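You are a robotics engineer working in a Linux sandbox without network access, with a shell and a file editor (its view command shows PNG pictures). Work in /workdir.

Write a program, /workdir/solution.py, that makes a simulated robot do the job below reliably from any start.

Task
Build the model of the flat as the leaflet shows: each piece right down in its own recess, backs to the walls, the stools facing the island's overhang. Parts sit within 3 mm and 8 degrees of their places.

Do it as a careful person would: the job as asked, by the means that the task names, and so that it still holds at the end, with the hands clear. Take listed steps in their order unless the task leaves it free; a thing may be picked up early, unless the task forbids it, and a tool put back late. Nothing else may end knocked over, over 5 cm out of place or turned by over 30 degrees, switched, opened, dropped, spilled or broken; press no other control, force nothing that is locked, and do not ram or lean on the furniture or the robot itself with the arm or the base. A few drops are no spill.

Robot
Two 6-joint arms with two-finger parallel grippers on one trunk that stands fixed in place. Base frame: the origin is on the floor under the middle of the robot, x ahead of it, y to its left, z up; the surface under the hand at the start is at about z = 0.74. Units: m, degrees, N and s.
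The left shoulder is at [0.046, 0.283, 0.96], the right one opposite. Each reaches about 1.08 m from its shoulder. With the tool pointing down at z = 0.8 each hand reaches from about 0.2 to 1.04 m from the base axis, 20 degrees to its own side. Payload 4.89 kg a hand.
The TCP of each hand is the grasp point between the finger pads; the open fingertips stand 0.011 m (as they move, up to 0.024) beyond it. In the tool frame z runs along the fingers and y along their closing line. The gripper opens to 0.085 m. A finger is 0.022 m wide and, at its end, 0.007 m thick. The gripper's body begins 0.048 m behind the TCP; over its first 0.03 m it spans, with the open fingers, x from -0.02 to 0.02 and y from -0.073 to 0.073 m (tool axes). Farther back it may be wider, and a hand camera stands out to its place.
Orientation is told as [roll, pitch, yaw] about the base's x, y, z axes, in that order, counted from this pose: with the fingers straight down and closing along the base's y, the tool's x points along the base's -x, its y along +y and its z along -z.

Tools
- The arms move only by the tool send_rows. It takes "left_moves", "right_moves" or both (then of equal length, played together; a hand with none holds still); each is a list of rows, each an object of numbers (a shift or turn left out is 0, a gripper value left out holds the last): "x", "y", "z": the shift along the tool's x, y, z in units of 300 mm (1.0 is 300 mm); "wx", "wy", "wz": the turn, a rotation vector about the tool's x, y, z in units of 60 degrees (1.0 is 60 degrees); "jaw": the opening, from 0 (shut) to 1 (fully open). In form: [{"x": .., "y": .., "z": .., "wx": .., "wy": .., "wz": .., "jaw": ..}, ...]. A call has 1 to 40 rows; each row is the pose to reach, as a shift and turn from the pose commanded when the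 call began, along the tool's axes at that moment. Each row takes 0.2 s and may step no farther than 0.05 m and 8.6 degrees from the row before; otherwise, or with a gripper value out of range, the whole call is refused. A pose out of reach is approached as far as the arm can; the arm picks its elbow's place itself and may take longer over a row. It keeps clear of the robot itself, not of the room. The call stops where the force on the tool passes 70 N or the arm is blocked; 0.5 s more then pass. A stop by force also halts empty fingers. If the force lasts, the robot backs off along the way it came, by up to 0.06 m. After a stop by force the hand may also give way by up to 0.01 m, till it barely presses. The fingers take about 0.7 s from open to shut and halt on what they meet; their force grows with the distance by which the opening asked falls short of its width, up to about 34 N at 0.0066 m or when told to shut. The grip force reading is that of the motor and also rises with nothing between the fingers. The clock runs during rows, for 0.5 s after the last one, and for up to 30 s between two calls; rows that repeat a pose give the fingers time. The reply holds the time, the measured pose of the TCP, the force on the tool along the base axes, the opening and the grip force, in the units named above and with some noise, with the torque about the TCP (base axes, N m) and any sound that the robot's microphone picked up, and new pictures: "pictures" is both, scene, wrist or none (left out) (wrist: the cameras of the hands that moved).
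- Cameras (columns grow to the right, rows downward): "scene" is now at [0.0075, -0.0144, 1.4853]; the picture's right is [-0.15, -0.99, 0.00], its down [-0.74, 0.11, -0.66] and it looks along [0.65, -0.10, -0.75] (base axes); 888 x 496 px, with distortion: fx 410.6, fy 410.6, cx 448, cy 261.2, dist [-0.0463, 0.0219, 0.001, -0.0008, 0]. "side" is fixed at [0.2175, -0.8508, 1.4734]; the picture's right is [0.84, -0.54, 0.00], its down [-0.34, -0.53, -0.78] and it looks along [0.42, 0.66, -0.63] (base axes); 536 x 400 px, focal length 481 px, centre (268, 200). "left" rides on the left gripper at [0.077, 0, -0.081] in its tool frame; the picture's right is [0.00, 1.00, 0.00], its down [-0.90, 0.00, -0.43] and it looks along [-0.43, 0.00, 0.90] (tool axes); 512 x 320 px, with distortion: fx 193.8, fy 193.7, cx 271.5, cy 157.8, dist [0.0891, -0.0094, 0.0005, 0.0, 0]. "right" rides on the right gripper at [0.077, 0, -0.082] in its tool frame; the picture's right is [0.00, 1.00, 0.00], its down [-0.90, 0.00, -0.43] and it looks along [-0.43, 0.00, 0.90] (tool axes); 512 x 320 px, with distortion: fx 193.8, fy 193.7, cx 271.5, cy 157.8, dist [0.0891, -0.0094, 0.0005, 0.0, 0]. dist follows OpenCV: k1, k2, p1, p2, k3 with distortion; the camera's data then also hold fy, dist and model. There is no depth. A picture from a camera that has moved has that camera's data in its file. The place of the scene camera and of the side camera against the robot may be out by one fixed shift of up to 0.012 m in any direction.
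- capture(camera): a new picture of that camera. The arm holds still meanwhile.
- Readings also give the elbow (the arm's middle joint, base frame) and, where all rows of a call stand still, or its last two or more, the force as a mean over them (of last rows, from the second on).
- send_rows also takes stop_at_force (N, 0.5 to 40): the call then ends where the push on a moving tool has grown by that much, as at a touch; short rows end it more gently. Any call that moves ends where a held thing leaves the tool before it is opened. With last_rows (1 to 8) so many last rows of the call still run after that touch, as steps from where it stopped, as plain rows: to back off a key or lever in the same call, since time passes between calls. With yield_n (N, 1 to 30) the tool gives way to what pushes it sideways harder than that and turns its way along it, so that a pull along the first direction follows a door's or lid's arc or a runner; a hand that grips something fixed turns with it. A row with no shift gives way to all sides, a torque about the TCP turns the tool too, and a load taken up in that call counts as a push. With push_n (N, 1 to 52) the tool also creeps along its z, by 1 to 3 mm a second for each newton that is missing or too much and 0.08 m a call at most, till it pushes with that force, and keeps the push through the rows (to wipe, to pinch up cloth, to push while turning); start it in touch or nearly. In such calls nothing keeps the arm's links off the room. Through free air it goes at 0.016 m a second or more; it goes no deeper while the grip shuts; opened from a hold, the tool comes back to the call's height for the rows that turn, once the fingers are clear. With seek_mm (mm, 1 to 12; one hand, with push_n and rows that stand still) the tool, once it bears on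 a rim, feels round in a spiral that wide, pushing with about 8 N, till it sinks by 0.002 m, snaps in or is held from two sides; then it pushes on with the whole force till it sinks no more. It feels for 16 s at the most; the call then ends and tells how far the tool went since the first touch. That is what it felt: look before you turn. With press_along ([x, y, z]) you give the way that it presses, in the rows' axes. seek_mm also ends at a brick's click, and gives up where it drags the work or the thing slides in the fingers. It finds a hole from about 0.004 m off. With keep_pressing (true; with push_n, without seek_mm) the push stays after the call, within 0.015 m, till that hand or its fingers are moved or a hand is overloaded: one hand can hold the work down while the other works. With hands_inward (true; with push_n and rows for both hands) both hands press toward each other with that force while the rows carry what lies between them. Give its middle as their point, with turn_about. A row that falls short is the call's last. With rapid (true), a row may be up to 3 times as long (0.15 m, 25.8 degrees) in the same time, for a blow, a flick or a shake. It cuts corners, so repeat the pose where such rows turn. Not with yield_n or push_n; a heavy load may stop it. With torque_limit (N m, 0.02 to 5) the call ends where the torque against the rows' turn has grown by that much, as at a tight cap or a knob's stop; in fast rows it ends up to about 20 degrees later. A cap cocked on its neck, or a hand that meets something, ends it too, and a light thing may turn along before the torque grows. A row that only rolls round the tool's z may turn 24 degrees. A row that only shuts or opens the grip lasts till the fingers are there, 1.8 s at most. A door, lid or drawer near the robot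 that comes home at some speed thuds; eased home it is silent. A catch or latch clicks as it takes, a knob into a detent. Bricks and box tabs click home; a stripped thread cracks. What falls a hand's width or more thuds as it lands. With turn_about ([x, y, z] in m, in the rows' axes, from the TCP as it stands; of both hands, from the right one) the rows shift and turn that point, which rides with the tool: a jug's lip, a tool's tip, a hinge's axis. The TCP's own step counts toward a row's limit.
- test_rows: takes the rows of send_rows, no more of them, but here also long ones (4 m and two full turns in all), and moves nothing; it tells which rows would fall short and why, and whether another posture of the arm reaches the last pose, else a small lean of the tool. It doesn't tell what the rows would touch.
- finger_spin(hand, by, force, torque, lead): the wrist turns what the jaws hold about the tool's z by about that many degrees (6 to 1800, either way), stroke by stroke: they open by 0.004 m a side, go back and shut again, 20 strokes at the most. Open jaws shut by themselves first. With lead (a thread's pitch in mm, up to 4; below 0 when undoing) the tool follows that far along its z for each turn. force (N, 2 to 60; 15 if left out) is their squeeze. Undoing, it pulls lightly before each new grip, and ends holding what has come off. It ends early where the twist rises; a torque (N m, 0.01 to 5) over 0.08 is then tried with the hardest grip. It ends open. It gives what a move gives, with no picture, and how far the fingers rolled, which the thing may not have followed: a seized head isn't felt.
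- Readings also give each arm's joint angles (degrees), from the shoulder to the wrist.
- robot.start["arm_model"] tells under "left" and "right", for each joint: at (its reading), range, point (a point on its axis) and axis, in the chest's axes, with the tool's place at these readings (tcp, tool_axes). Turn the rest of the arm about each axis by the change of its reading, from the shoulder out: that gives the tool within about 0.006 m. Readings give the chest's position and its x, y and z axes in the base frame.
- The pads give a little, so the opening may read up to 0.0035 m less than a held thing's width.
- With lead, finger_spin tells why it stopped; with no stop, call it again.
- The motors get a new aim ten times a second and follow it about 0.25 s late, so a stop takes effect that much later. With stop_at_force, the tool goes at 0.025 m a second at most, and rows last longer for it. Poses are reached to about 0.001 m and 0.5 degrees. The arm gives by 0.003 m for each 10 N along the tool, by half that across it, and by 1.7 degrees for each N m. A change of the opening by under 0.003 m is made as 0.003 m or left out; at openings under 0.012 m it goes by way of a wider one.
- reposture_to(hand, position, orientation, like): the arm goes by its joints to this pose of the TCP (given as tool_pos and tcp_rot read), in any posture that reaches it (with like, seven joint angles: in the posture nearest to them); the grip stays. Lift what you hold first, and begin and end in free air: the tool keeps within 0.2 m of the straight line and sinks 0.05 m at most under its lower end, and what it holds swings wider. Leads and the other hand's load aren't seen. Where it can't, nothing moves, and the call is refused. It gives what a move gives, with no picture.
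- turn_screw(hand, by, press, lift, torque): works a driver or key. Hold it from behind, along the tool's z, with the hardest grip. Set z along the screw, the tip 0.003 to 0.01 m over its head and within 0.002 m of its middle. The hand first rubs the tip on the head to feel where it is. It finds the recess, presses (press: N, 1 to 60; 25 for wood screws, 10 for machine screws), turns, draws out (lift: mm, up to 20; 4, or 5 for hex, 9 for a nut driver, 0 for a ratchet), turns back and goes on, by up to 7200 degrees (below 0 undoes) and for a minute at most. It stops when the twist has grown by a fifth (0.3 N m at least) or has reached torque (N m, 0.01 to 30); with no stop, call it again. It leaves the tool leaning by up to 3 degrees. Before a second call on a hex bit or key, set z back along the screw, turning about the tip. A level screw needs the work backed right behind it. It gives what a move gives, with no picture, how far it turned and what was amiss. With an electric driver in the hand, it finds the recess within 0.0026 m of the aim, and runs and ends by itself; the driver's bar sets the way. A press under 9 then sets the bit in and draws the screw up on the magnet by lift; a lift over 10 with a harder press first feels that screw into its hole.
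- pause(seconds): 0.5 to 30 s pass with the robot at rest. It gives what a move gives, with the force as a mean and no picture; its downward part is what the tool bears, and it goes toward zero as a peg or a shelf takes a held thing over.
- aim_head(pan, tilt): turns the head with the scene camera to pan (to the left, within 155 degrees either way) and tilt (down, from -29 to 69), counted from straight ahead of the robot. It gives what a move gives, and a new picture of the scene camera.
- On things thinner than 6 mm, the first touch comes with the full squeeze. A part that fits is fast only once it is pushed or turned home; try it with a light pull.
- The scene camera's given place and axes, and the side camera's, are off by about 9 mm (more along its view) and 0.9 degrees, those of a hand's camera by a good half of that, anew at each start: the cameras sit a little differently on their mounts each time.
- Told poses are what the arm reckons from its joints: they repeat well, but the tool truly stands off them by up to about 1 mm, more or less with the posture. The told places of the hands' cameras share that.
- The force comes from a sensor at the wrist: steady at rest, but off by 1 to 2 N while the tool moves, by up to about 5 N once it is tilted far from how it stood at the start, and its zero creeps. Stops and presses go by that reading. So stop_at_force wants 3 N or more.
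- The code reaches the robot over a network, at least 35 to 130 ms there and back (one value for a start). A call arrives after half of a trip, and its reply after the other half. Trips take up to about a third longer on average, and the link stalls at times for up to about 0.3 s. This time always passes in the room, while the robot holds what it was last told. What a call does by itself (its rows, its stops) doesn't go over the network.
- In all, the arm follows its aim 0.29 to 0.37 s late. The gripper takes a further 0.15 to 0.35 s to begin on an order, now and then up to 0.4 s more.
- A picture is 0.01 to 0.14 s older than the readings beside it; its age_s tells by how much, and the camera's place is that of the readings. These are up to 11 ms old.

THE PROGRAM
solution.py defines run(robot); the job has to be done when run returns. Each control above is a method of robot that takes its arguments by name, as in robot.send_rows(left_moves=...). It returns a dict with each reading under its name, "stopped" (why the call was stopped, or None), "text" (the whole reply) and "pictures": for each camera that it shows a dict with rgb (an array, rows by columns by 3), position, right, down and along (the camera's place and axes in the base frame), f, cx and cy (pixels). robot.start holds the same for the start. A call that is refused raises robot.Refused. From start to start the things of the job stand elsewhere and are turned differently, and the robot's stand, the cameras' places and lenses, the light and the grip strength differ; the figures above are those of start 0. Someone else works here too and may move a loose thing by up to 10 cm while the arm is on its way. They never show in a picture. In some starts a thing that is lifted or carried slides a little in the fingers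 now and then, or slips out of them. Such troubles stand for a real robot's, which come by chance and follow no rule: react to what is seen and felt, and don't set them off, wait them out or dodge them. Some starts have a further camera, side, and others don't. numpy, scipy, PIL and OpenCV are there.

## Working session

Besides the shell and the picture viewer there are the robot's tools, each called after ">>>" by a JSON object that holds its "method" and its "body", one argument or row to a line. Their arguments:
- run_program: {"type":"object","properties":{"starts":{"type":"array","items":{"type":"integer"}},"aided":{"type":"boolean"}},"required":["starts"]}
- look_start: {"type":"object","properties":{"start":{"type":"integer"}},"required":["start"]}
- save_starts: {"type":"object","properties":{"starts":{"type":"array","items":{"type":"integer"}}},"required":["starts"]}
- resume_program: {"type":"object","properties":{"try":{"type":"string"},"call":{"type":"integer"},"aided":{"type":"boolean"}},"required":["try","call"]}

Start 0 reads:
time: 0.0
left_tool_pos: [0.6248, 0.2255, 1.0449]
left_tcp_rot: [-0.1, 0.1, 0.0]
left_ft_force: [0.0, 0.0, 0.0]
left_torque: [0.0, 0.0, 0.0]
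left_gripper_width: 0.0853
left_grip_force: 0.2
left_joint angles: [6.0, 13.6, 0.0, 89.1, 102.6, 89.9, 6.0]
left_elbow: [0.159, 0.4029, 1.373]
right_tool_pos: [0.5283, -0.1871, 1.0867]
right_tcp_rot: [0.0, 0.0, 0.0]
right_ft_force: [0.0, 0.0, 0.0]
right_torque: [0.0, 0.0, 0.0]
right_gripper_width: 0.0853
right_grip_force: 0.1
right_joint angles: [11.6, 2.4, 0.0, 95.8, 98.2, 90.0, 11.6]
right_elbow: [0.0761, -0.41, 1.385]
chest position: [0.0001, -0.0001, 0.9599]
chest axes: [[1.0, 0.0, 0.0], [0.0, 1.0, 0.0], [0.0, 0.0, 1.0]]
head pan, tilt: [-8.8, 48.6]
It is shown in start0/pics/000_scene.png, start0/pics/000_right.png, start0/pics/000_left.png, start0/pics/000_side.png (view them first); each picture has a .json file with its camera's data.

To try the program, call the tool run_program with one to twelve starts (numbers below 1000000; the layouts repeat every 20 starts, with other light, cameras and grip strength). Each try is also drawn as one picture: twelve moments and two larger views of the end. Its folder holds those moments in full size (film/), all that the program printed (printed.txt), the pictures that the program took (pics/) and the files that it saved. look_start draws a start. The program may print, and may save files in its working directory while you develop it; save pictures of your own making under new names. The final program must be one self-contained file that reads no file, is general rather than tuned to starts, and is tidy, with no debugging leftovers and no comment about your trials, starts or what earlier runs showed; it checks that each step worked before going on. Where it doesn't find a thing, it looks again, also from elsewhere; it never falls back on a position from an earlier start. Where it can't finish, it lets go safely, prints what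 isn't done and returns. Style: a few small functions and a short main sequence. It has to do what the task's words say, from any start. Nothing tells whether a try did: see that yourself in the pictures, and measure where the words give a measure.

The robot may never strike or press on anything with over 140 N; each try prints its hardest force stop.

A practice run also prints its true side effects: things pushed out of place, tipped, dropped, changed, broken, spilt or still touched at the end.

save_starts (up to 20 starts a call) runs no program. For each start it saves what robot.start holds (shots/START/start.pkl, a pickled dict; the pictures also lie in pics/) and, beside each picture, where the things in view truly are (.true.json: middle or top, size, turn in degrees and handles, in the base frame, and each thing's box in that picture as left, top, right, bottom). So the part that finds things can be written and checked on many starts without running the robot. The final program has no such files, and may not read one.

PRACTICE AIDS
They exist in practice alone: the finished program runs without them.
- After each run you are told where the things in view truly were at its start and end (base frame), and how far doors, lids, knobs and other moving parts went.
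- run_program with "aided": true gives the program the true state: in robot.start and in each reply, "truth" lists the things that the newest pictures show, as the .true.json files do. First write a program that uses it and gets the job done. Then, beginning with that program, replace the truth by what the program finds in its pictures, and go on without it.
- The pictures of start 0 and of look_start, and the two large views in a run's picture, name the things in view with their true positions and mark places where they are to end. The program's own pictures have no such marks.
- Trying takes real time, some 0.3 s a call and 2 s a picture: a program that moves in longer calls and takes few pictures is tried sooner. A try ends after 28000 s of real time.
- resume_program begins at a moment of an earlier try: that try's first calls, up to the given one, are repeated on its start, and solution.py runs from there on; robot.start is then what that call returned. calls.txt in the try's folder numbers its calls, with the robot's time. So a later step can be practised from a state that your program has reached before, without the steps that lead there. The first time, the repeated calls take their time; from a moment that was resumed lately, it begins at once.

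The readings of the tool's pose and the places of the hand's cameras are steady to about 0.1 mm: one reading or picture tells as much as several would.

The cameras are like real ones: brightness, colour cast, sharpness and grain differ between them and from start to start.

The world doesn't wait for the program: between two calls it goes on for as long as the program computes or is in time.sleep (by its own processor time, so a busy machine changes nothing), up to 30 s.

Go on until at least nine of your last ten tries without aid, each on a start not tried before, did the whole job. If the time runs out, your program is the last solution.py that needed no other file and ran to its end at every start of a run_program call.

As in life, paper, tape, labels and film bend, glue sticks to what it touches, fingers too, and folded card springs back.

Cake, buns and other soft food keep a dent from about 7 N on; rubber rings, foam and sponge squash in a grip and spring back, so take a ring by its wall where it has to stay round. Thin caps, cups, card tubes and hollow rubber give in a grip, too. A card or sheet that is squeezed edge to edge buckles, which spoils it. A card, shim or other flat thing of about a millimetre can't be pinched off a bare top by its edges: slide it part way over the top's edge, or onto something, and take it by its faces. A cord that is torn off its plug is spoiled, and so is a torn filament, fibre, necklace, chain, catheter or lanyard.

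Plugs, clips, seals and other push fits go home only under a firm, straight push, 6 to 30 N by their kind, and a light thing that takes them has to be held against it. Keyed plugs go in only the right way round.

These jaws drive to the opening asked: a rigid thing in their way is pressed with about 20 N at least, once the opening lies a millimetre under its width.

```bash
cd /workdir; ls -laR . | head -50; cat start0/pics/*.json; nproc; free -g; python3 -c "import cv2, scipy, numpy; print(cv2.__version__, scipy.__version__, numpy.__version__)"
```

```text
.:
total 16
drwxr-xr-x  4 agent agent 4096 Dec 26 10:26 .
drwxr-xr-x 22 root  root  4096 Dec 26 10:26 ..
drwxr-xr-x  2 agent agent 4096 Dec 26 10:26 pics
drwxr-xr-x  3 agent agent 4096 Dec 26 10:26 start0

./pics:
total 8
drwxr-xr-x 2 agent agent 4096 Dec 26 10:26 .
drwxr-xr-x 4 agent agent 4096 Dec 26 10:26 ..

./start0:
total 12
drwxr-xr-x 3 agent agent 4096 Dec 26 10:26 .
drwxr-xr-x 4 agent agent 4096 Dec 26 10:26 ..
drwxr-xr-x 2 agent agent 4096 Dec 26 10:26 pics

./start0/pics:
total 1444
drwxr-xr-x 2 agent agent   4096 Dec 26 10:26 .
drwxr-xr-x 3 agent agent   4096 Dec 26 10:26 ..
-rw-r--r-- 1 agent agent    271 Jan  1  1970 000_left.json
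-rw-r--r-- 1 agent agent 238306 Jan  1  1970 000_left.png
-rw-r--r-- 1 agent agent    268 Jan  1  1970 000_right.json
-rw-r--r-- 1 agent agent 268942 Jan  1  1970 000_right.png
-rw-r--r-- 1 agent agent    277 Jan  1  1970 000_scene.json
-rw-r--r-- 1 agent agent 592253 Jan  1  1970 000_scene.png
-rw-r--r-- 1 agent agent    196 Jan  1  1970 000_side.json
-rw-r--r-- 1 agent agent 344705 Jan  1  1970 000_side.png
{"position": [0.5479, 0.2246, 1.1272], "right": [-0.0005, 1.0, -0.001], "down": [0.9031, 0.0009, 0.4296], "along": [0.4296, -0.0007, -0.9031], "f": 193.8, "cx": 271.5, "cy": 157.8, "fy": 193.7, "dist": [0.0891, -0.0094, 0.0005, 0.0, 0], "model": "radial", "age_s": 0.106}{"position": [0.4505, -0.1865, 1.1683], "right": [0.0004, 1.0, 0.0002], "down": [0.9021, -0.0004, 0.4315], "along": [0.4315, 0.0, -0.9021], "f": 193.8, "cx": 271.5, "cy": 157.8, "fy": 193.7, "dist": [0.0891, -0.0094, 0.0005, 0.0, 0], "model": "radial", "age_s": 0.134}{"position": [0.0075, -0.0144, 1.4853], "right": [-0.1529, -0.9882, 0.0], "down": [-0.7417, 0.1147, -0.6608], "along": [0.6531, -0.101, -0.7505], "f": 410.6, "cx": 448.0, "cy": 261.2, "fy": 410.6, "dist": [-0.0463, 0.0219, 0.001, -0.0008, 0], "model": "radial", "age_s": 0.111}{"position": [0.2175, -0.8508, 1.4734], "right": [0.8442, -0.536, 0.0], "down": [-0.3372, -0.531, -0.7774], "along": [0.4167, 0.6563, -0.629], "f": 481.3, "cx": 268.0, "cy": 200.0, "age_s": 0.134}2
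               total        used        free      shared  buff/cache   available
Mem:               3           0           3           0           0           3
Swap:              0           0           0
4.12.0 1.16.1 2.3.5
```

View /workdir/start0/pics/000_scene.png

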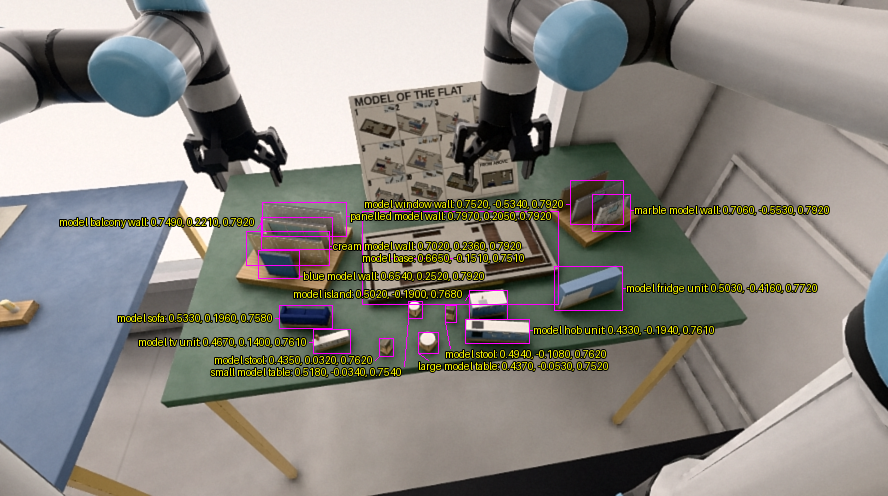

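View /workdir/start0/pics/000_right.png

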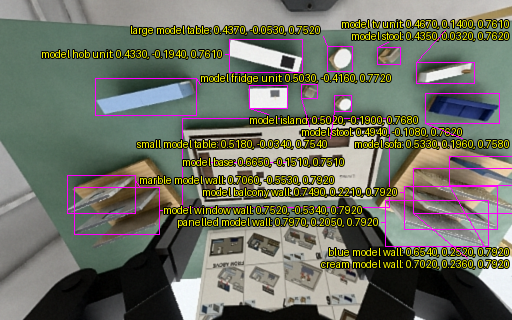

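View /workdir/start0/pics/000_left.png

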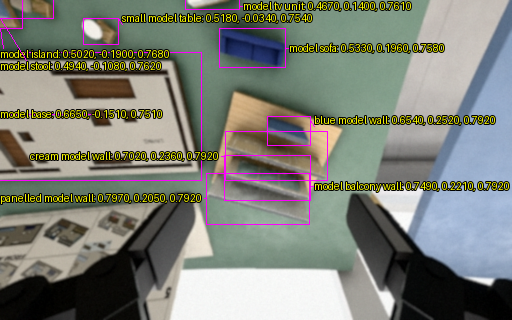

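View /workdir/start0/pics/000_side.png

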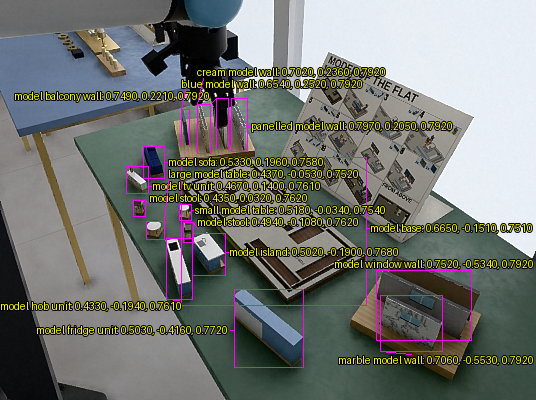

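>>> {"method": "save_starts", "body": {
  "starts": [0,1,2,3,4,5,6,7,8,9,10,11,12,13,14,15,16,17,18,19]
}}

```text
shots/0: start.pkl, pics/000_scene.true.json, pics/000_right.true.json, pics/000_left.true.json, pics/000_side.true.json
shots/1: start.pkl, pics/000_scene.true.json, pics/000_right.true.json, pics/000_left.true.json, pics/000_side.true.json
shots/2: start.pkl, pics/000_scene.true.json, pics/000_right.true.json, pics/000_left.true.json, pics/000_side.true.json
shots/3: start.pkl, pics/000_scene.true.json, pics/000_right.true.json, pics/000_left.true.json, pics/000_side.true.json
shots/4: start.pkl, pics/000_scene.true.json, pics/000_right.true.json, pics/000_left.true.json, pics/000_side.true.json
shots/5: start.pkl, pics/000_scene.true.json, pics/000_right.true.json, pics/000_left.true.json, pics/000_side.true.json
shots/6: start.pkl, pics/000_scene.true.json, pics/000_right.true.json, pics/000_left.true.json, pics/000_side.true.json
shots/7: start.pkl, pics/000_scene.true.json, pics/000_right.true.json, pics/000_left.true.json, pics/000_side.true.json
shots/8: start.pkl, pics/000_scene.true.json, pics/000_right.true.json, pics/000_left.true.json, pics/000_side.true.json
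shots/9: start.pkl, pics/000_scene.true.json, pics/000_right.true.json, pics/000_left.true.json, pics/000_side.true.json
shots/10: start.pkl, pics/000_scene.true.json, pics/000_right.true.json, pics/000_left.true.json, pics/000_side.true.json
shots/11: start.pkl, pics/000_scene.true.json, pics/000_right.true.json, pics/000_left.true.json, pics/000_side.true.json
shots/12: start.pkl, pics/000_scene.true.json, pics/000_right.true.json, pics/000_left.true.json, pics/000_side.true.json
shots/13: start.pkl, pics/000_scene.true.json, pics/000_right.true.json, pics/000_left.true.json, pics/000_side.true.json
shots/14: start.pkl, pics/000_scene.true.json, pics/000_right.true.json, pics/000_left.true.json, pics/000_side.true.json
shots/15: start.pkl, pics/000_scene.true.json, pics/000_right.true.json, pics/000_left.true.json, pics/000_side.true.json
shots/16: start.pkl, pics/000_scene.true.json, pics/000_right.true.json, pics/000_left.true.json, pics/000_side.true.json
shots/17: start.pkl, pics/000_scene.true.json, pics/000_right.true.json, pics/000_left.true.json, pics/000_side.true.json
shots/18: start.pkl, pics/000_scene.true.json, pics/000_right.true.json, pics/000_left.true.json, pics/000_side.true.json
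shots/19: start.pkl, pics/000_scene.true.json, pics/000_right.true.json, pics/000_left.true.json, pics/000_side.true.json
```

```bash
cd /workdir; ls -R shots/0; cat shots/0/pics/000_scene.true.json; python3 -c "
import pickle
s=pickle.load(open('shots/0/start.pkl','rb'))
for k,v in s.items():
    if k=='pictures':
        for c,p in v.items(): print(c,{a:(b if a!='rgb' else b.shape) for a,b in p.items()})
    else: print(k,':',v)
"
```

```text
shots/0:
pics
start.pkl

shots/0/pics:
000_left.json
000_left.png
000_left.true.json
000_right.json
000_right.png
000_right.true.json
000_scene.json
000_scene.png
000_scene.true.json
000_side.json
000_side.png
000_side.true.json
{"time_s": 0.0, "things": [{"name": "model base", "centre": [0.665, -0.151, 0.751], "size": [0.44, 0.204, 0.022], "yaw": -87.0, "tilt": 0, "foot_top_z": [0.74, 0.762], "box": [362, 211, 558, 304]}, {"name": "model hob unit", "centre": [0.433, -0.194, 0.761], "size": [0.126, 0.024, 0.043], "yaw": -102.0, "tilt": 0, "foot_top_z": [0.74, 0.783], "box": [465, 319, 529, 343]}, {"name": "model fridge unit", "centre": [0.503, -0.416, 0.772], "size": [0.146, 0.024, 0.064], "yaw": 103.0, "tilt": 0, "foot_top_z": [0.74, 0.804], "box": [554, 266, 622, 310]}, {"name": "model island", "centre": [0.502, -0.19, 0.768], "size": [0.074, 0.036, 0.057], "yaw": -89.0, "tilt": 0, "foot_top_z": [0.74, 0.797], "box": [469, 290, 507, 319]}, {"name": "model stool", "centre": [0.494, -0.108, 0.762], "size": [0.018, 0.018, 0.044], "yaw": 66.0, "tilt": 0, "foot_top_z": [0.74, 0.784], "box": [445, 305, 456, 322]}, {"name": "model stool", "centre": [0.435, 0.032, 0.762], "size": [0.018, 0.018, 0.044], "yaw": 142.0, "tilt": 0, "foot_top_z": [0.74, 0.784], "box": [379, 338, 393, 356]}, {"name": "model tv unit", "centre": [0.467, 0.14,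 0.761], "size": [0.07, 0.016, 0.043], "yaw": -79.0, "tilt": 0, "foot_top_z": [0.74, 0.783], "box": [313, 329, 350, 353]}, {"name": "model sofa", "centre": [0.533, 0.196, 0.758], "size": [0.098, 0.032, 0.036], "yaw": 79.0, "tilt": 0, "foot_top_z": [0.74, 0.776], "box": [279, 305, 332, 328]}, {"name": "large model table", "centre": [0.437, -0.053, 0.752], "size": [0.03, 0.03, 0.025], "yaw": 134.0, "tilt": 0, "foot_top_z": [0.74, 0.765], "box": [418, 332, 438, 353]}, {"name": "small model table", "centre": [0.518, -0.034, 0.754], "size": [0.022, 0.022, 0.029], "yaw": -132.0, "tilt": 0, "foot_top_z": [0.74, 0.769], "box": [408, 301, 422, 318]}, {"name": "model balcony wall", "centre": [0.749, 0.221, 0.792], "size": [0.158, 0.008, 0.08], "yaw": -108.0, "tilt": 0, "foot_top_z": [0.752, 0.832], "box": [261, 217, 332, 249]}, {"name": "model window wall", "centre": [0.752, -0.534, 0.792], "size": [0.158, 0.008, 0.08], "yaw": -67.0, "tilt": 0, "foot_top_z": [0.752, 0.832], "box": [570, 180, 623, 224]}, {"name": "panelled model wall", "centre": [0.797, 0.205, 0.792], "size": [0.198, 0.008, 0.08], "yaw": -108.0, "tilt": 0, "foot_top_z": [0.752, 0.832], "box": [262, 202, 346, 236]}, {"name": "blue model wall", "centre": [0.654, 0.252, 0.792], "size": [0.07, 0.008, 0.08], "yaw": -108.0, "tilt": 0, "foot_top_z": [0.752, 0.832], "box": [258, 250, 299, 278]}, {"name": "marble model wall", "centre": [0.706, -0.553, 0.792], "size": [0.096, 0.008, 0.08], "yaw": -67.0, "tilt": 0, "foot_top_z": [0.752, 0.832], "box": [592, 194, 630, 231]}, {"name": "cream model wall", "centre": [0.702, 0.236, 0.792], "size": [0.178, 0.008, 0.08], "yaw": -108.0, "tilt": 0, "foot_top_z": [0.752, 0.832], "box": [246, 231, 329, 265]}]}stopped : None
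text : time: 0.0
left_tool_pos: [0.6248, 0.2255, 1.0449]
left_tcp_rot: [-0.1, 0.1, 0.0]
left_ft_force: [0.0, 0.0, 0.0]
left_torque: [0.0, 0.0, 0.0]
left_gripper_width: 0.0853
left_grip_force: 0.2
left_joint angles: [6.0, 13.6, 0.0, 89.1, 102.6, 89.9, 6.0]
left_elbow: [0.159, 0.4029, 1.373]
right_tool_pos: [0.5283, -0.1871, 1.0867]
right_tcp_rot: [0.0, 0.0, 0.0]
right_ft_force: [0.0, 0.0, 0.0]
right_torque: [0.0, 0.0, 0.0]
right_gripper_width: 0.0853
right_grip_force: 0.1
right_joint angles: [11.6, 2.4, 0.0, 95.8, 98.2, 90.0, 11.6]
right_elbow: [0.0761, -0.41, 1.385]
chest position: [0.0001, -0.0001, 0.9599]
chest axes: [[1.0, 0.0, 0.0], [0.0, 1.0, 0.0], [0.0, 0.0, 1.0]]
head pan, tilt: [-8.8, 48.6]
time : 0.0
left_tool_pos : [0.6248, 0.2255, 1.0449]
left_tcp_rot : [-0.1, 0.1, 0.0]
left_ft_force : [0.0, 0.0, 0.0]
left_torque : [0.0, 0.0, 0.0]
left_gripper_width : 0.0853
left_grip_force : 0.2
left_joint angles : [6.0, 13.6, 0.0, 89.1, 102.6, 89.9, 6.0]
left_elbow : [0.159, 0.4029, 1.373]
right_tool_pos : [0.5283, -0.1871, 1.0867]
right_tcp_rot : [0.0, 0.0, 0.0]
right_ft_force : [0.0, 0.0, 0.0]
right_torque : [0.0, 0.0, 0.0]
right_gripper_width : 0.0853
right_grip_force : 0.1
right_joint angles : [11.6, 2.4, 0.0, 95.8, 98.2, 90.0, 11.6]
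right_elbow : [0.0761, -0.41, 1.385]
chest position : [0.0001, -0.0001, 0.9599]
chest axes : [[1.0, 0.0, 0.0], [0.0, 1.0, 0.0], [0.0, 0.0, 1.0]]
head pan, tilt : [-8.8, 48.6]
scene {'position': array([ 0.0075, -0.0144,  1.4853]), 'right': array([-0.1529, -0.9882,  0.    ]), 'down': array([-0.7417,  0.1147, -0.6608]), 'along': array([ 0.6531, -0.101 , -0.7505]), 'f': 410.6, 'cx': 448.0, 'cy': 261.2, 'fy': 410.6, 'dist': array([-0.0463,  0.0219,  0.001 , -0.0008,  0.    ]), 'model': 'radial', 'age_s': 0.111, 'rgb': (496, 888, 3)}
right {'position': array([ 0.4505, -0.1865,  1.1683]), 'right': array([4.e-04, 1.e+00, 2.e-04]), 'down': array([ 9.021e-01, -4.000e-04,  4.315e-01]), 'along': array([ 0.4315,  0.    , -0.9021]), 'f': 193.8, 'cx': 271.5, 'cy': 157.8, 'fy': 193.7, 'dist': array([ 0.0891, -0.0094,  0.0005,  0.    ,  0.    ]), 'model': 'radial', 'age_s': 0.134, 'rgb': (320, 512, 3)}
left {'position': array([0.5479, 0.2246, 1.1272]), 'right': array([-5.e-04,  1.e+00, -1.e-03]), 'down': array([9.031e-01, 9.000e-04, 4.296e-01]), 'along': array([ 4.296e-01, -7.000e-04, -9.031e-01]), 'f': 193.8, 'cx': 271.5, 'cy': 157.8, 'fy': 193.7, 'dist': array([ 0.0891, -0.0094,  0.0005,  0.    ,  0.    ]), 'model': 'radial', 'age_s': 0.106, 'rgb': (320, 512, 3)}
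side {'position': array([ 0.2175, -0.8508,  1.4734]), 'right': array([ 0.8442, -0.536 ,  0.    ]), 'down': array([-0.3372, -0.531 , -0.7774]), 'along': array([ 0.4167,  0.6563, -0.629 ]), 'f': 481.3, 'cx': 268.0, 'cy': 200.0, 'age_s': 0.134, 'rgb': (400, 536, 3)}
arm_model : {'left': {'at': [6.01, 13.6, 0.0, 89.08, 102.61, 89.92, 6.04], 'range': [[-170.0, 170.0], [-95.0, 112.0], [0.0, 0.0], [2.0, 164.0], [-66.0, 273.0], [-170.0, 170.0], [-175.0, 175.0]], 'point': [[0.06, 0.42, 0.0], [0.0456, 0.2828, 0.0], [0.0456, 0.2828, 0.0], [0.1587, 0.4026, 0.4131], [0.539, 0.3625, 0.327], [0.5257, 0.2362, 0.327], [0.625, 0.2256, 0.2269]], 'axis': [[0.0, 0.0, -1.0], [0.1047, 0.9945, 0.0], [0.0, 0.0, 0.0], [0.1047, 0.9945, 0.0], [-0.1047, -0.9945, 0.0], [0.9945, -0.1047, -0.0012], [0.0013, 0.0012, 1.0]], 'slides': [False, False, False, False, False, False, False], 'tcp': [0.6248, 0.2254, 0.0849], 'tool_axes': [[-1.0, -0.0005, 0.0013], [-0.0005, 1.0, -0.0012], [-0.0013, -0.0012, -1.0]]}, 'right': {'at': [11.59, 2.37, 0.0, 95.82, 98.21, 89.99, 11.6], 'range': [[-170.0, 170.0], [-95.0, 112.0], [0.0, 0.0], [2.0, 164.0], [-66.0, 273.0], [-170.0, 170.0], [-175.0, 175.0]], 'point': [[0.06, -0.42, 0.0], [0.0323, -0.2848, 0.0], [0.0323, -0.2848, 0.0], [0.0758, -0.4096, 0.4246], [0.4559, -0.3317, 0.3688], [0.4304, -0.2073, 0.3688], [0.5284, -0.1871, 0.2688]], 'axis': [[0.0, 0.0, 1.0], [-0.2009, 0.9796, 0.0], [0.0, 0.0, 0.0], [-0.2009, 0.9796, 0.0], [0.2009, -0.9796, 0.0], [-0.9796, -0.2009, -0.0004], [0.0004, 0.0002, -1.0]], 'slides': [False, False, False, False, False, False, False], 'tcp': [0.5284, -0.1871, 0.1268], 'tool_axes': [[-1.0, 0.0002, -0.0004], [0.0002, 1.0, 0.0002], [0.0004, 0.0002, -1.0]]}}
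```

```bash
cd /workdir; python3 -c "
import json,pickle
for s in range(20):
    st=pickle.load(open(f'shots/{s}/start.pkl','rb'))
    th={}
    for c in ['scene','side','left','right']:
        try: d=json.load(open(f'shots/{s}/pics/000_{c}.true.json'))
        except: continue
        for t in d['things']: th[(t['name'],tuple(t['centre']))]=t
    print('==',s,st['head pan, tilt'],st['left_tool_pos'],st['right_tool_pos'],st['chest position'],list(st['pictures']), st['pictures']['left']['f'],st['pictures']['right']['f'],st['pictures']['scene']['f'])
    for k,t in sorted(th.items()):
        print('   ',t['name'],t['centre'],t['size'],t['yaw'],t['foot_top_z'],{k:v for k,v in t.items() if k not in ('name','centre','size','yaw','foot_top_z','box','tilt')} or '')
" | head -150
```

```text
== 0 [-8.8, 48.6] [0.6248, 0.2255, 1.0449] [0.5283, -0.1871, 1.0867] [0.0001, -0.0001, 0.9599] ['scene', 'right', 'left', 'side'] 193.8 193.8 410.6
    blue model wall [0.654, 0.252, 0.792] [0.07, 0.008, 0.08] -108.0 [0.752, 0.832] 
    cream model wall [0.702, 0.236, 0.792] [0.178, 0.008, 0.08] -108.0 [0.752, 0.832] 
    large model table [0.437, -0.053, 0.752] [0.03, 0.03, 0.025] 134.0 [0.74, 0.765] 
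    marble model wall [0.706, -0.553, 0.792] [0.096, 0.008, 0.08] -67.0 [0.752, 0.832] 
    model balcony wall [0.749, 0.221, 0.792] [0.158, 0.008, 0.08] -108.0 [0.752, 0.832] 
    model base [0.665, -0.151, 0.751] [0.44, 0.204, 0.022] -87.0 [0.74, 0.762] 
    model fridge unit [0.503, -0.416, 0.772] [0.146, 0.024, 0.064] 103.0 [0.74, 0.804] 
    model hob unit [0.433, -0.194, 0.761] [0.126, 0.024, 0.043] -102.0 [0.74, 0.783] 
    model island [0.502, -0.19, 0.768] [0.074, 0.036, 0.057] -89.0 [0.74, 0.797] 
    model sofa [0.533, 0.196, 0.758] [0.098, 0.032, 0.036] 79.0 [0.74, 0.776] 
    model stool [0.435, 0.032, 0.762] [0.018, 0.018, 0.044] 142.0 [0.74, 0.784] 
    model stool [0.494, -0.108, 0.762] [0.018, 0.018, 0.044] 66.0 [0.74, 0.784] 
    model tv unit [0.467, 0.14, 0.761] [0.07, 0.016, 0.043] -79.0 [0.74, 0.783] 
    model window wall [0.752, -0.534, 0.792] [0.158, 0.008, 0.08] -67.0 [0.752, 0.832] 
    panelled model wall [0.797, 0.205, 0.792] [0.198, 0.008, 0.08] -108.0 [0.752, 0.832] 
    small model table [0.518, -0.034, 0.754] [0.022, 0.022, 0.029] -132.0 [0.74, 0.769] 
== 1 [-5.6, 49.7] [0.5841, 0.2578, 1.044] [0.5811, -0.1761, 1.0414] [0.0002, 0.0, 0.9601] ['scene', 'right', 'left', 'side'] 193.8 193.8 353.4
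    blue model wall [0.59, 0.255, 0.792] [0.07, 0.008, 0.08] -90.0 [0.752, 0.832] 
    cream model wall [0.64, 0.255, 0.792] [0.178, 0.008, 0.08] -90.0 [0.752, 0.832] 
    large model table [0.828, 0.221, 0.752] [0.03, 0.03, 0.025] -164.0 [0.74, 0.765] 
    marble model wall [0.758, -0.47, 0.792] [0.096, 0.008, 0.08] -83.0 [0.752, 0.832] 
    model balcony wall [0.69, 0.255, 0.792] [0.158, 0.008, 0.08] -90.0 [0.752, 0.832] 
    model base [0.68, -0.103, 0.751] [0.44, 0.204, 0.022] -91.0 [0.74, 0.762] 
    model fridge unit [0.606, -0.55, 0.772] [0.146, 0.024, 0.064] -40.0 [0.74, 0.804] 
    model hob unit [0.583, -0.419, 0.761] [0.126, 0.024, 0.043] 163.0 [0.74, 0.783] 
    model island [0.455, -0.199, 0.768] [0.074, 0.036, 0.057] -83.0 [0.74, 0.797] 
    model sofa [0.483, 0.037, 0.758] [0.098, 0.032, 0.036] -92.0 [0.74, 0.776] 
    model stool [0.429, 0.077, 0.762] [0.018, 0.018, 0.044] 160.0 [0.74, 0.784] 
    model stool [0.442, -0.102, 0.762] [0.018, 0.018, 0.044] 54.0 [0.74, 0.784] 
    model tv unit [0.515, 0.349, 0.761] [0.07, 0.016, 0.043] 140.0 [0.74, 0.783] 
    model window wall [0.808, -0.464, 0.792] [0.158, 0.008, 0.08] -83.0 [0.752, 0.832] 
    panelled model wall [0.74, 0.255, 0.792] [0.198, 0.008, 0.08] -90.0 [0.752, 0.832] 
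    small model table [0.524, -0.126, 0.754] [0.022, 0.022, 0.029] 2.0 [0.74, 0.769] 
== 2 [-19.2, 46.1] [0.6461, 0.311, 1.0501] [0.6392, -0.2002, 1.0204] [-0.0, -0.0, 0.9599] ['scene', 'right', 'left', 'side'] 193.8 193.8 419.1
    blue model wall [0.613, 0.213, 0.792] [0.07, 0.008, 0.08] -67.0 [0.752, 0.832] 
    cream model wall [0.659, 0.233, 0.792] [0.178, 0.008, 0.08] -67.0 [0.752, 0.832] 
    large model table [0.489, 0.181, 0.752] [0.03, 0.03, 0.025] 47.0 [0.74, 0.765] 
    marble model wall [0.658, -0.533, 0.792] [0.096, 0.008, 0.08] -68.0 [0.752, 0.832] 
    model balcony wall [0.705, 0.252, 0.792] [0.158, 0.008, 0.08] -67.0 [0.752, 0.832] 
    model base [0.644, -0.149, 0.751] [0.44, 0.204, 0.022] -86.0 [0.74, 0.762] 
    model fridge unit [0.479, -0.512, 0.772] [0.146, 0.024, 0.064] -1.0 [0.74, 0.804] 
    model hob unit [0.422, -0.343, 0.761] [0.126, 0.024, 0.043] 125.0 [0.74, 0.783] 
    model island [0.431, -0.21, 0.768] [0.074, 0.036, 0.057] -165.0 [0.74, 0.797] 
    model sofa [0.399, 0.075, 0.758] [0.098, 0.032, 0.036] -36.0 [0.74, 0.776] 
    model stool [0.443, -0.045, 0.762] [0.018, 0.018, 0.044] -113.0 [0.74, 0.784] 
    model stool [0.492, -0.121, 0.762] [0.018, 0.018, 0.044] 4.0 [0.74, 0.784] 
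    model tv unit [0.478, 0.295, 0.761] [0.07, 0.016, 0.043] 171.0 [0.74, 0.783] 
    model window wall [0.704, -0.514, 0.792] [0.158, 0.008, 0.08] -68.0 [0.752, 0.832] 
    panelled model wall [0.751, 0.271, 0.792] [0.198, 0.008, 0.08] -67.0 [0.752, 0.832] 
    small model table [0.412, -0.15, 0.754] [0.022, 0.022, 0.029] 129.0 [0.74, 0.769] 
== 3 [-20.7, 49.4] [0.645, 0.2131, 1.0803] [0.5341, -0.3751, 0.9835] [0.0001, -0.0001, 0.9599] ['scene', 'right', 'left', 'side'] 193.8 193.8 383.1
    blue model wall [0.667, 0.132, 0.792] [0.07, 0.008, 0.08] -123.0 [0.752, 0.832] 
    cream model wall [0.709, 0.105, 0.792] [0.178, 0.008, 0.08] -123.0 [0.752, 0.832] 
    large model table [0.544, 0.052, 0.752] [0.03, 0.03, 0.025] 58.0 [0.74, 0.765] 
    marble model wall [0.672, -0.666, 0.792] [0.096, 0.008, 0.08] -91.0 [0.752, 0.832] 
    model balcony wall [0.752, 0.078, 0.792] [0.158, 0.008, 0.08] -123.0 [0.752, 0.832] 
    model base [0.645, -0.306, 0.751] [0.44, 0.204, 0.022] -91.0 [0.74, 0.762] 
    model fridge unit [0.516, -0.744, 0.772] [0.146, 0.024, 0.064] 2.0 [0.74, 0.804] 
    model hob unit [0.555, -0.647, 0.761] [0.126, 0.024, 0.043] -45.0 [0.74, 0.783] 
    model island [0.501, -0.292, 0.768] [0.074, 0.036, 0.057] -94.0 [0.74, 0.797] 
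    model sofa [0.466, -0.022, 0.758] [0.098, 0.032, 0.036] -112.0 [0.74, 0.776] 
    model stool [0.441, -0.266, 0.762] [0.018, 0.018, 0.044] 175.0 [0.74, 0.784] 
    model stool [0.476, -0.156, 0.762] [0.018, 0.018, 0.044] 86.0 [0.74, 0.784] 
    model tv unit [0.511, 0.112, 0.761] [0.07, 0.016, 0.043] 1.0 [0.74, 0.783] 
    model window wall [0.722, -0.667, 0.792] [0.158, 0.008, 0.08] -91.0 [0.752, 0.832] 
    panelled model wall [0.794, 0.051, 0.792] [0.198, 0.008, 0.08] -123.0 [0.752, 0.832] 
    small model table [0.435, -0.112, 0.754] [0.022, 0.022, 0.029] -30.0 [0.74, 0.769] 
== 4 [-14.1, 50.1] [0.6572, 0.2114, 1.0648] [0.6611, -0.4554, 0.988] [-0.0001, 0.0001, 0.9601] ['scene', 'right', 'left', 'side'] 193.8 193.8 443.4
    blue model wall [0.584, 0.119, 0.792] [0.07, 0.008, 0.08] -77.0 [0.752, 0.832] 
    cream model wall [0.633, 0.13, 0.792] [0.178, 0.008, 0.08] -77.0 [0.752, 0.832] 
    large model table [0.523, -0.13, 0.752] [0.03, 0.03, 0.025] -167.0 [0.74, 0.765] 
    marble model wall [0.65, -0.636, 0.792] [0.096, 0.008, 0.08] -90.0 [0.752, 0.832] 
    model balcony wall [0.682, 0.141, 0.792] [0.158, 0.008, 0.08] -77.0 [0.752, 0.832] 
    model base [0.679, -0.244, 0.751] [0.44, 0.204, 0.022] -89.0 [0.74, 0.762] 
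    model fridge unit [0.502, -0.6, 0.772] [0.146, 0.024, 0.064] -34.0 [0.74, 0.804] 
    model hob unit [0.462, -0.363, 0.761] [0.126, 0.024, 0.043] -177.0 [0.74, 0.783] 
    model island [0.477, -0.275, 0.768] [0.074, 0.036, 0.057] -79.0 [0.74, 0.797] 
    model sofa [0.485, 0.222, 0.758] [0.098, 0.032, 0.036] -82.0 [0.74, 0.776] 
    model stool [0.467, -0.155, 0.762] [0.018, 0.018, 0.044] -114.0 [0.74, 0.784] 
    model stool [0.489, -0.2, 0.762] [0.018, 0.018, 0.044] 144.0 [0.74, 0.784] 
    model tv unit [0.468, 0.044, 0.761] [0.07, 0.016, 0.043] -84.0 [0.74, 0.783] 
    model window wall [0.7, -0.636, 0.792] [0.158, 0.008, 0.08] -90.0 [0.752, 0.832] 
    panelled model wall [0.73, 0.152, 0.792] [0.198, 0.008, 0.08] -77.0 [0.752, 0.832] 
    small model table [0.418, -0.054, 0.754] [0.022, 0.022, 0.029] 107.0 [0.74, 0.769] 
== 5 [-18.8, 52.7] [0.5529, 0.0904, 1.0413] [0.6043, -0.5002, 0.9841] [-0.0001, -0.0002, 0.9599] ['scene', 'right', 'left', 'side'] 193.8 193.8 367.7
    blue model wall [0.59, 0.097, 0.792] [0.07, 0.008, 0.08] -106.0 [0.752, 0.832] 
    cream model wall [0.638, 0.083, 0.792] [0.178, 0.008, 0.08] -106.0 [0.752, 0.832] 
    large model table [0.379, -0.028, 0.752] [0.03, 0.03, 0.025] -60.0 [0.74, 0.765] 
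    marble model wall [0.531, -0.686, 0.792] [0.096, 0.008, 0.08] -92.0 [0.752, 0.832] 
    model balcony wall [0.686, 0.07, 0.792] [0.158, 0.008, 0.08] -106.0 [0.752, 0.832] 
    model base [0.624, -0.309, 0.751] [0.44, 0.204, 0.022] -88.0 [0.74, 0.762] 
    model fridge unit [0.425, -0.644, 0.772] [0.146, 0.024, 0.064] -54.0 [0.74, 0.804] 
    model hob unit [0.431, -0.435, 0.761] [0.126, 0.024, 0.043] -37.0 [0.74, 0.783] 
    model island [0.397, -0.315, 0.768] [0.074, 0.036, 0.057] 119.0 [0.74, 0.797] 
    model sofa [0.463, 0.022, 0.758] [0.098, 0.032, 0.036] 131.0 [0.74, 0.776] 
    model stool [0.43, -0.137, 0.762] [0.018, 0.018, 0.044] -11.0 [0.74, 0.784] 
    model stool [0.475, -0.213, 0.762] [0.018, 0.018, 0.044] 65.0 [0.74, 0.784] 
    model tv unit [0.452, 0.156, 0.761] [0.07, 0.016, 0.043] 90.0 [0.74, 0.783] 
    model window wall [0.581, -0.688, 0.792] [0.158, 0.008, 0.08] -92.0 [0.752, 0.832] 
    panelled model wall [0.734, 0.056, 0.792] [0.198, 0.008, 0.08] -106.0 [0.752, 0.832] 
    small model table [0.466, -0.263, 0.754] [0.022, 0.022, 0.029] 99.0 [0.74, 0.769] 
== 6 [-9.7, 50.1] [0.5828, 0.3334, 1.0819] [0.6265, -0.2571, 1.088] [-0.0001, -0.0001, 0.9601] ['scene', 'right', 'left', 'side'] 193.8 193.8 439.3
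    blue model wall [0.707, 0.254, 0.792] [0.07, 0.008, 0.08] -64.0 [0.752, 0.832] 
    cream model wall [0.752, 0.276, 0.792] [0.178, 0.008, 0.08] -64.0 [0.752, 0.832] 
    large model table [0.448, 0.034, 0.752] [0.03, 0.03, 0.025] 117.0 [0.74, 0.765] 
    marble model wall [0.655, -0.484, 0.792] [0.096, 0.008, 0.08] -86.0 [0.752, 0.832] 
    model balcony wall [0.797, 0.298, 0.792] [0.158, 0.008, 0.08] -64.0 [0.752, 0.832] 
    model base [0.673, -0.099, 0.751] [0.44, 0.204, 0.022] -87.0 [0.74, 0.762] 
    model fridge unit [0.523, -0.55, 0.772] [0.146, 0.024, 0.064] 10.0 [0.74, 0.804] 
    model hob unit [0.489, -0.321, 0.761] [0.126, 0.024, 0.043] -75.0 [0.74, 0.783] 
    model island [0.49, -0.14, 0.768] [0.074, 0.036, 0.057] -99.0 [0.74, 0.797] 
    model sofa [0.501, 0.158, 0.758] [0.098, 0.032, 0.036] 111.0 [0.74, 0.776] 
    model stool [0.468, -0.038, 0.762] [0.018, 0.018, 0.044] -88.0 [0.74, 0.784] 
    model stool [0.495, 0.061, 0.762] [0.018, 0.018, 0.044] -88.0 [0.74, 0.784] 
    model tv unit [0.548, 0.342, 0.761] [0.07, 0.016, 0.043] -147.0 [0.74, 0.783] 
    model window wall [0.705, -0.48, 0.792] [0.158, 0.008, 0.08] -86.0 [0.752, 0.832] 
    panelled model wall [0.842, 0.32, 0.792] [0.198, 0.008, 0.08] -64.0 [0.752, 0.832] 
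    small model table [0.505, -0.217, 0.754] [0.022, 0.022, 0.029] 155.0 [0.74, 0.769] 
== 7 [-6.6, 57.8] [0.6719, 0.2822, 1.0417] [0.6711, -0.341, 1.0589] [0.0, -0.0, 0.96] ['scene', 'right', 'left', 'side'] 193.8 193.8 330.7
    blue model wall [0.511, 0.247, 0.792] [0.07, 0.008, 0.08] -98.0 [0.752, 0.832] 
    cream model wall [0.561, 0.24, 0.792] [0.178, 0.008, 0.08] -98.0 [0.752, 0.832] 
    large model table [0.373, 0.181, 0.752] [0.03, 0.03, 0.025] -93.0 [0.74, 0.765] 
    marble model wall [0.553, -0.5, 0.792] [0.096, 0.008, 0.08] -98.0 [0.752, 0.832] 
    model balcony wall [0.611, 0.234, 0.792] [0.158, 0.008, 0.08] -98.0 [0.752, 0.832] 
    model base [0.531, -0.146, 0.751] [0.44, 0.204, 0.022] -91.0 [0.74, 0.762] 
    model fridge unit [0.429, -0.554, 0.772] [0.146, 0.024, 0.064] 67.0 [0.74, 0.804] 
    model hob unit [0.265, -0.137, 0.761] [0.126, 0.024, 0.043] -79.0 [0.74, 0.783] 
    model island [0.372, -0.163, 0.768] [0.074, 0.036, 0.057] -87.0 [0.74, 0.797] 
    model sofa [0.261, 0.086, 0.758] [0.098, 0.032, 0.036] -90.0 [0.74, 0.776] 
    model stool [0.322, 0.022, 0.762] [0.018, 0.018, 0.044] -136.0 [0.74, 0.784] 
    model stool [0.373, -0.041, 0.762] [0.018, 0.018, 0.044] -25.0 [0.74, 0.784] 
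    model tv unit [0.399, 0.384, 0.761] [0.07, 0.016, 0.043] 0.0 [0.74, 0.783] 
    model window wall [0.603, -0.507, 0.792] [0.158, 0.008, 0.08] -98.0 [0.752, 0.832] 
    panelled model wall [0.66, 0.227, 0.792] [0.198, 0.008, 0.08] -98.0 [0.752, 0.832] 
    small model table [0.374, -0.355, 0.754] [0.022, 0.022, 0.029] 104.0 [0.74, 0.769] 
== 8 [-21.8, 50.6] [0.5398, 0.151, 1.0697] [0.6142, -0.4582, 1.0145] [0.0002, -0.0002, 0.96] ['scene', 'right', 'left', 'side'] 193.8 193.8 383.6
    blue model wall [0.611, 0.13, 0.792] [0.07, 0.008, 0.08] -85.0 [0.752, 0.832] 
    cream model wall [0.661, 0.135, 0.792] [0.178, 0.008, 0.08] -85.0 [0.752, 0.832] 
    large model table [0.413, -0.026, 0.752] [0.03, 0.03, 0.025] -69.0 [0.74, 0.765] 
    marble model wall [0.691, -0.593, 0.792] [0.096, 0.008, 0.08] -112.0 [0.752, 0.832] 
    model balcony wall [0.71, 0.139, 0.792] [0.158, 0.008, 0.08] -85.0 [0.752, 0.832] 
    model base [0.609, -0.246, 0.751] [0.44, 0.204, 0.022] -90.0 [0.74, 0.762] 
    model fridge unit [0.469, -0.64, 0.772] [0.146, 0.024, 0.064] -135.0 [0.74, 0.804] 
    model hob unit [0.458, -0.497, 0.761] [0.126, 0.024, 0.043] -178.0 [0.74, 0.783] 
    model island [0.435, -0.357, 0.768] [0.074, 0.036, 0.057] -97.0 [0.74, 0.797] 
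    model sofa [0.493, 0.085, 0.758] [0.098, 0.032, 0.036] -22.0 [0.74, 0.776] 
    model stool [0.433, -0.208, 0.762] [0.018, 0.018, 0.044] -84.0 [0.74, 0.784] 
    model stool [0.459, -0.136, 0.762] [0.018, 0.018, 0.044] -128.0 [0.74, 0.784] 
    model tv unit [0.53, 0.209, 0.761] [0.07, 0.016, 0.043] 97.0 [0.74, 0.783] Traceback (most recent call last):
  File "<string>", line 12, in <module>
    print('   ',t['name'],t['centre'],t['size'],t['yaw'],t['foot_top_z'],{k:v for k,v in t.items() if k not in ('name','centre','size','yaw','foot_top_z','box','tilt')} or '')
    ~~~~~^^^^^^^^^^^^^^^^^^^^^^^^^^^^^^^^^^^^^^^^^^^^^^^^^^^^^^^^^^^^^^^^^^^^^^^^^^^^^^^^^^^^^^^^^^^^^^^^^^^^^^^^^^^^^^^^^^^^^^^^^^^^^^^^^^^^^^^^^^^^^^^^^^^^^^^^^^^^^^^^^^^^^^
BrokenPipeError: [Errno 32] Broken pipe
```

```bash
cd /workdir; mkdir -p view; python3 -c "
import pickle,cv2,numpy as np
for g in range(5):
    ims=[pickle.load(open(f'shots/{s}/start.pkl','rb'))['pictures']['scene']['rgb'] for s in range(4*g,4*g+4)]
    print([i.shape for i in ims])
    ims=[cv2.resize(i,(888,496)) for i in ims]
    m=np.vstack([np.hstack(ims[:2]),np.hstack(ims[2:])])
    cv2.imwrite(f'view/scenes{g}.png',m[...,::-1])
"
```

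```text
[(496, 888, 3), (496, 888, 3), (496, 888, 3), (496, 888, 3)]
[(496, 888, 3), (496, 888, 3), (496, 888, 3), (496, 888, 3)]
[(496, 888, 3), (496, 888, 3), (496, 888, 3), (496, 888, 3)]
[(496, 888, 3), (496, 888, 3), (496, 888, 3), (496, 888, 3)]
[(496, 888, 3), (496, 888, 3), (496, 888, 3), (496, 888, 3)]
```

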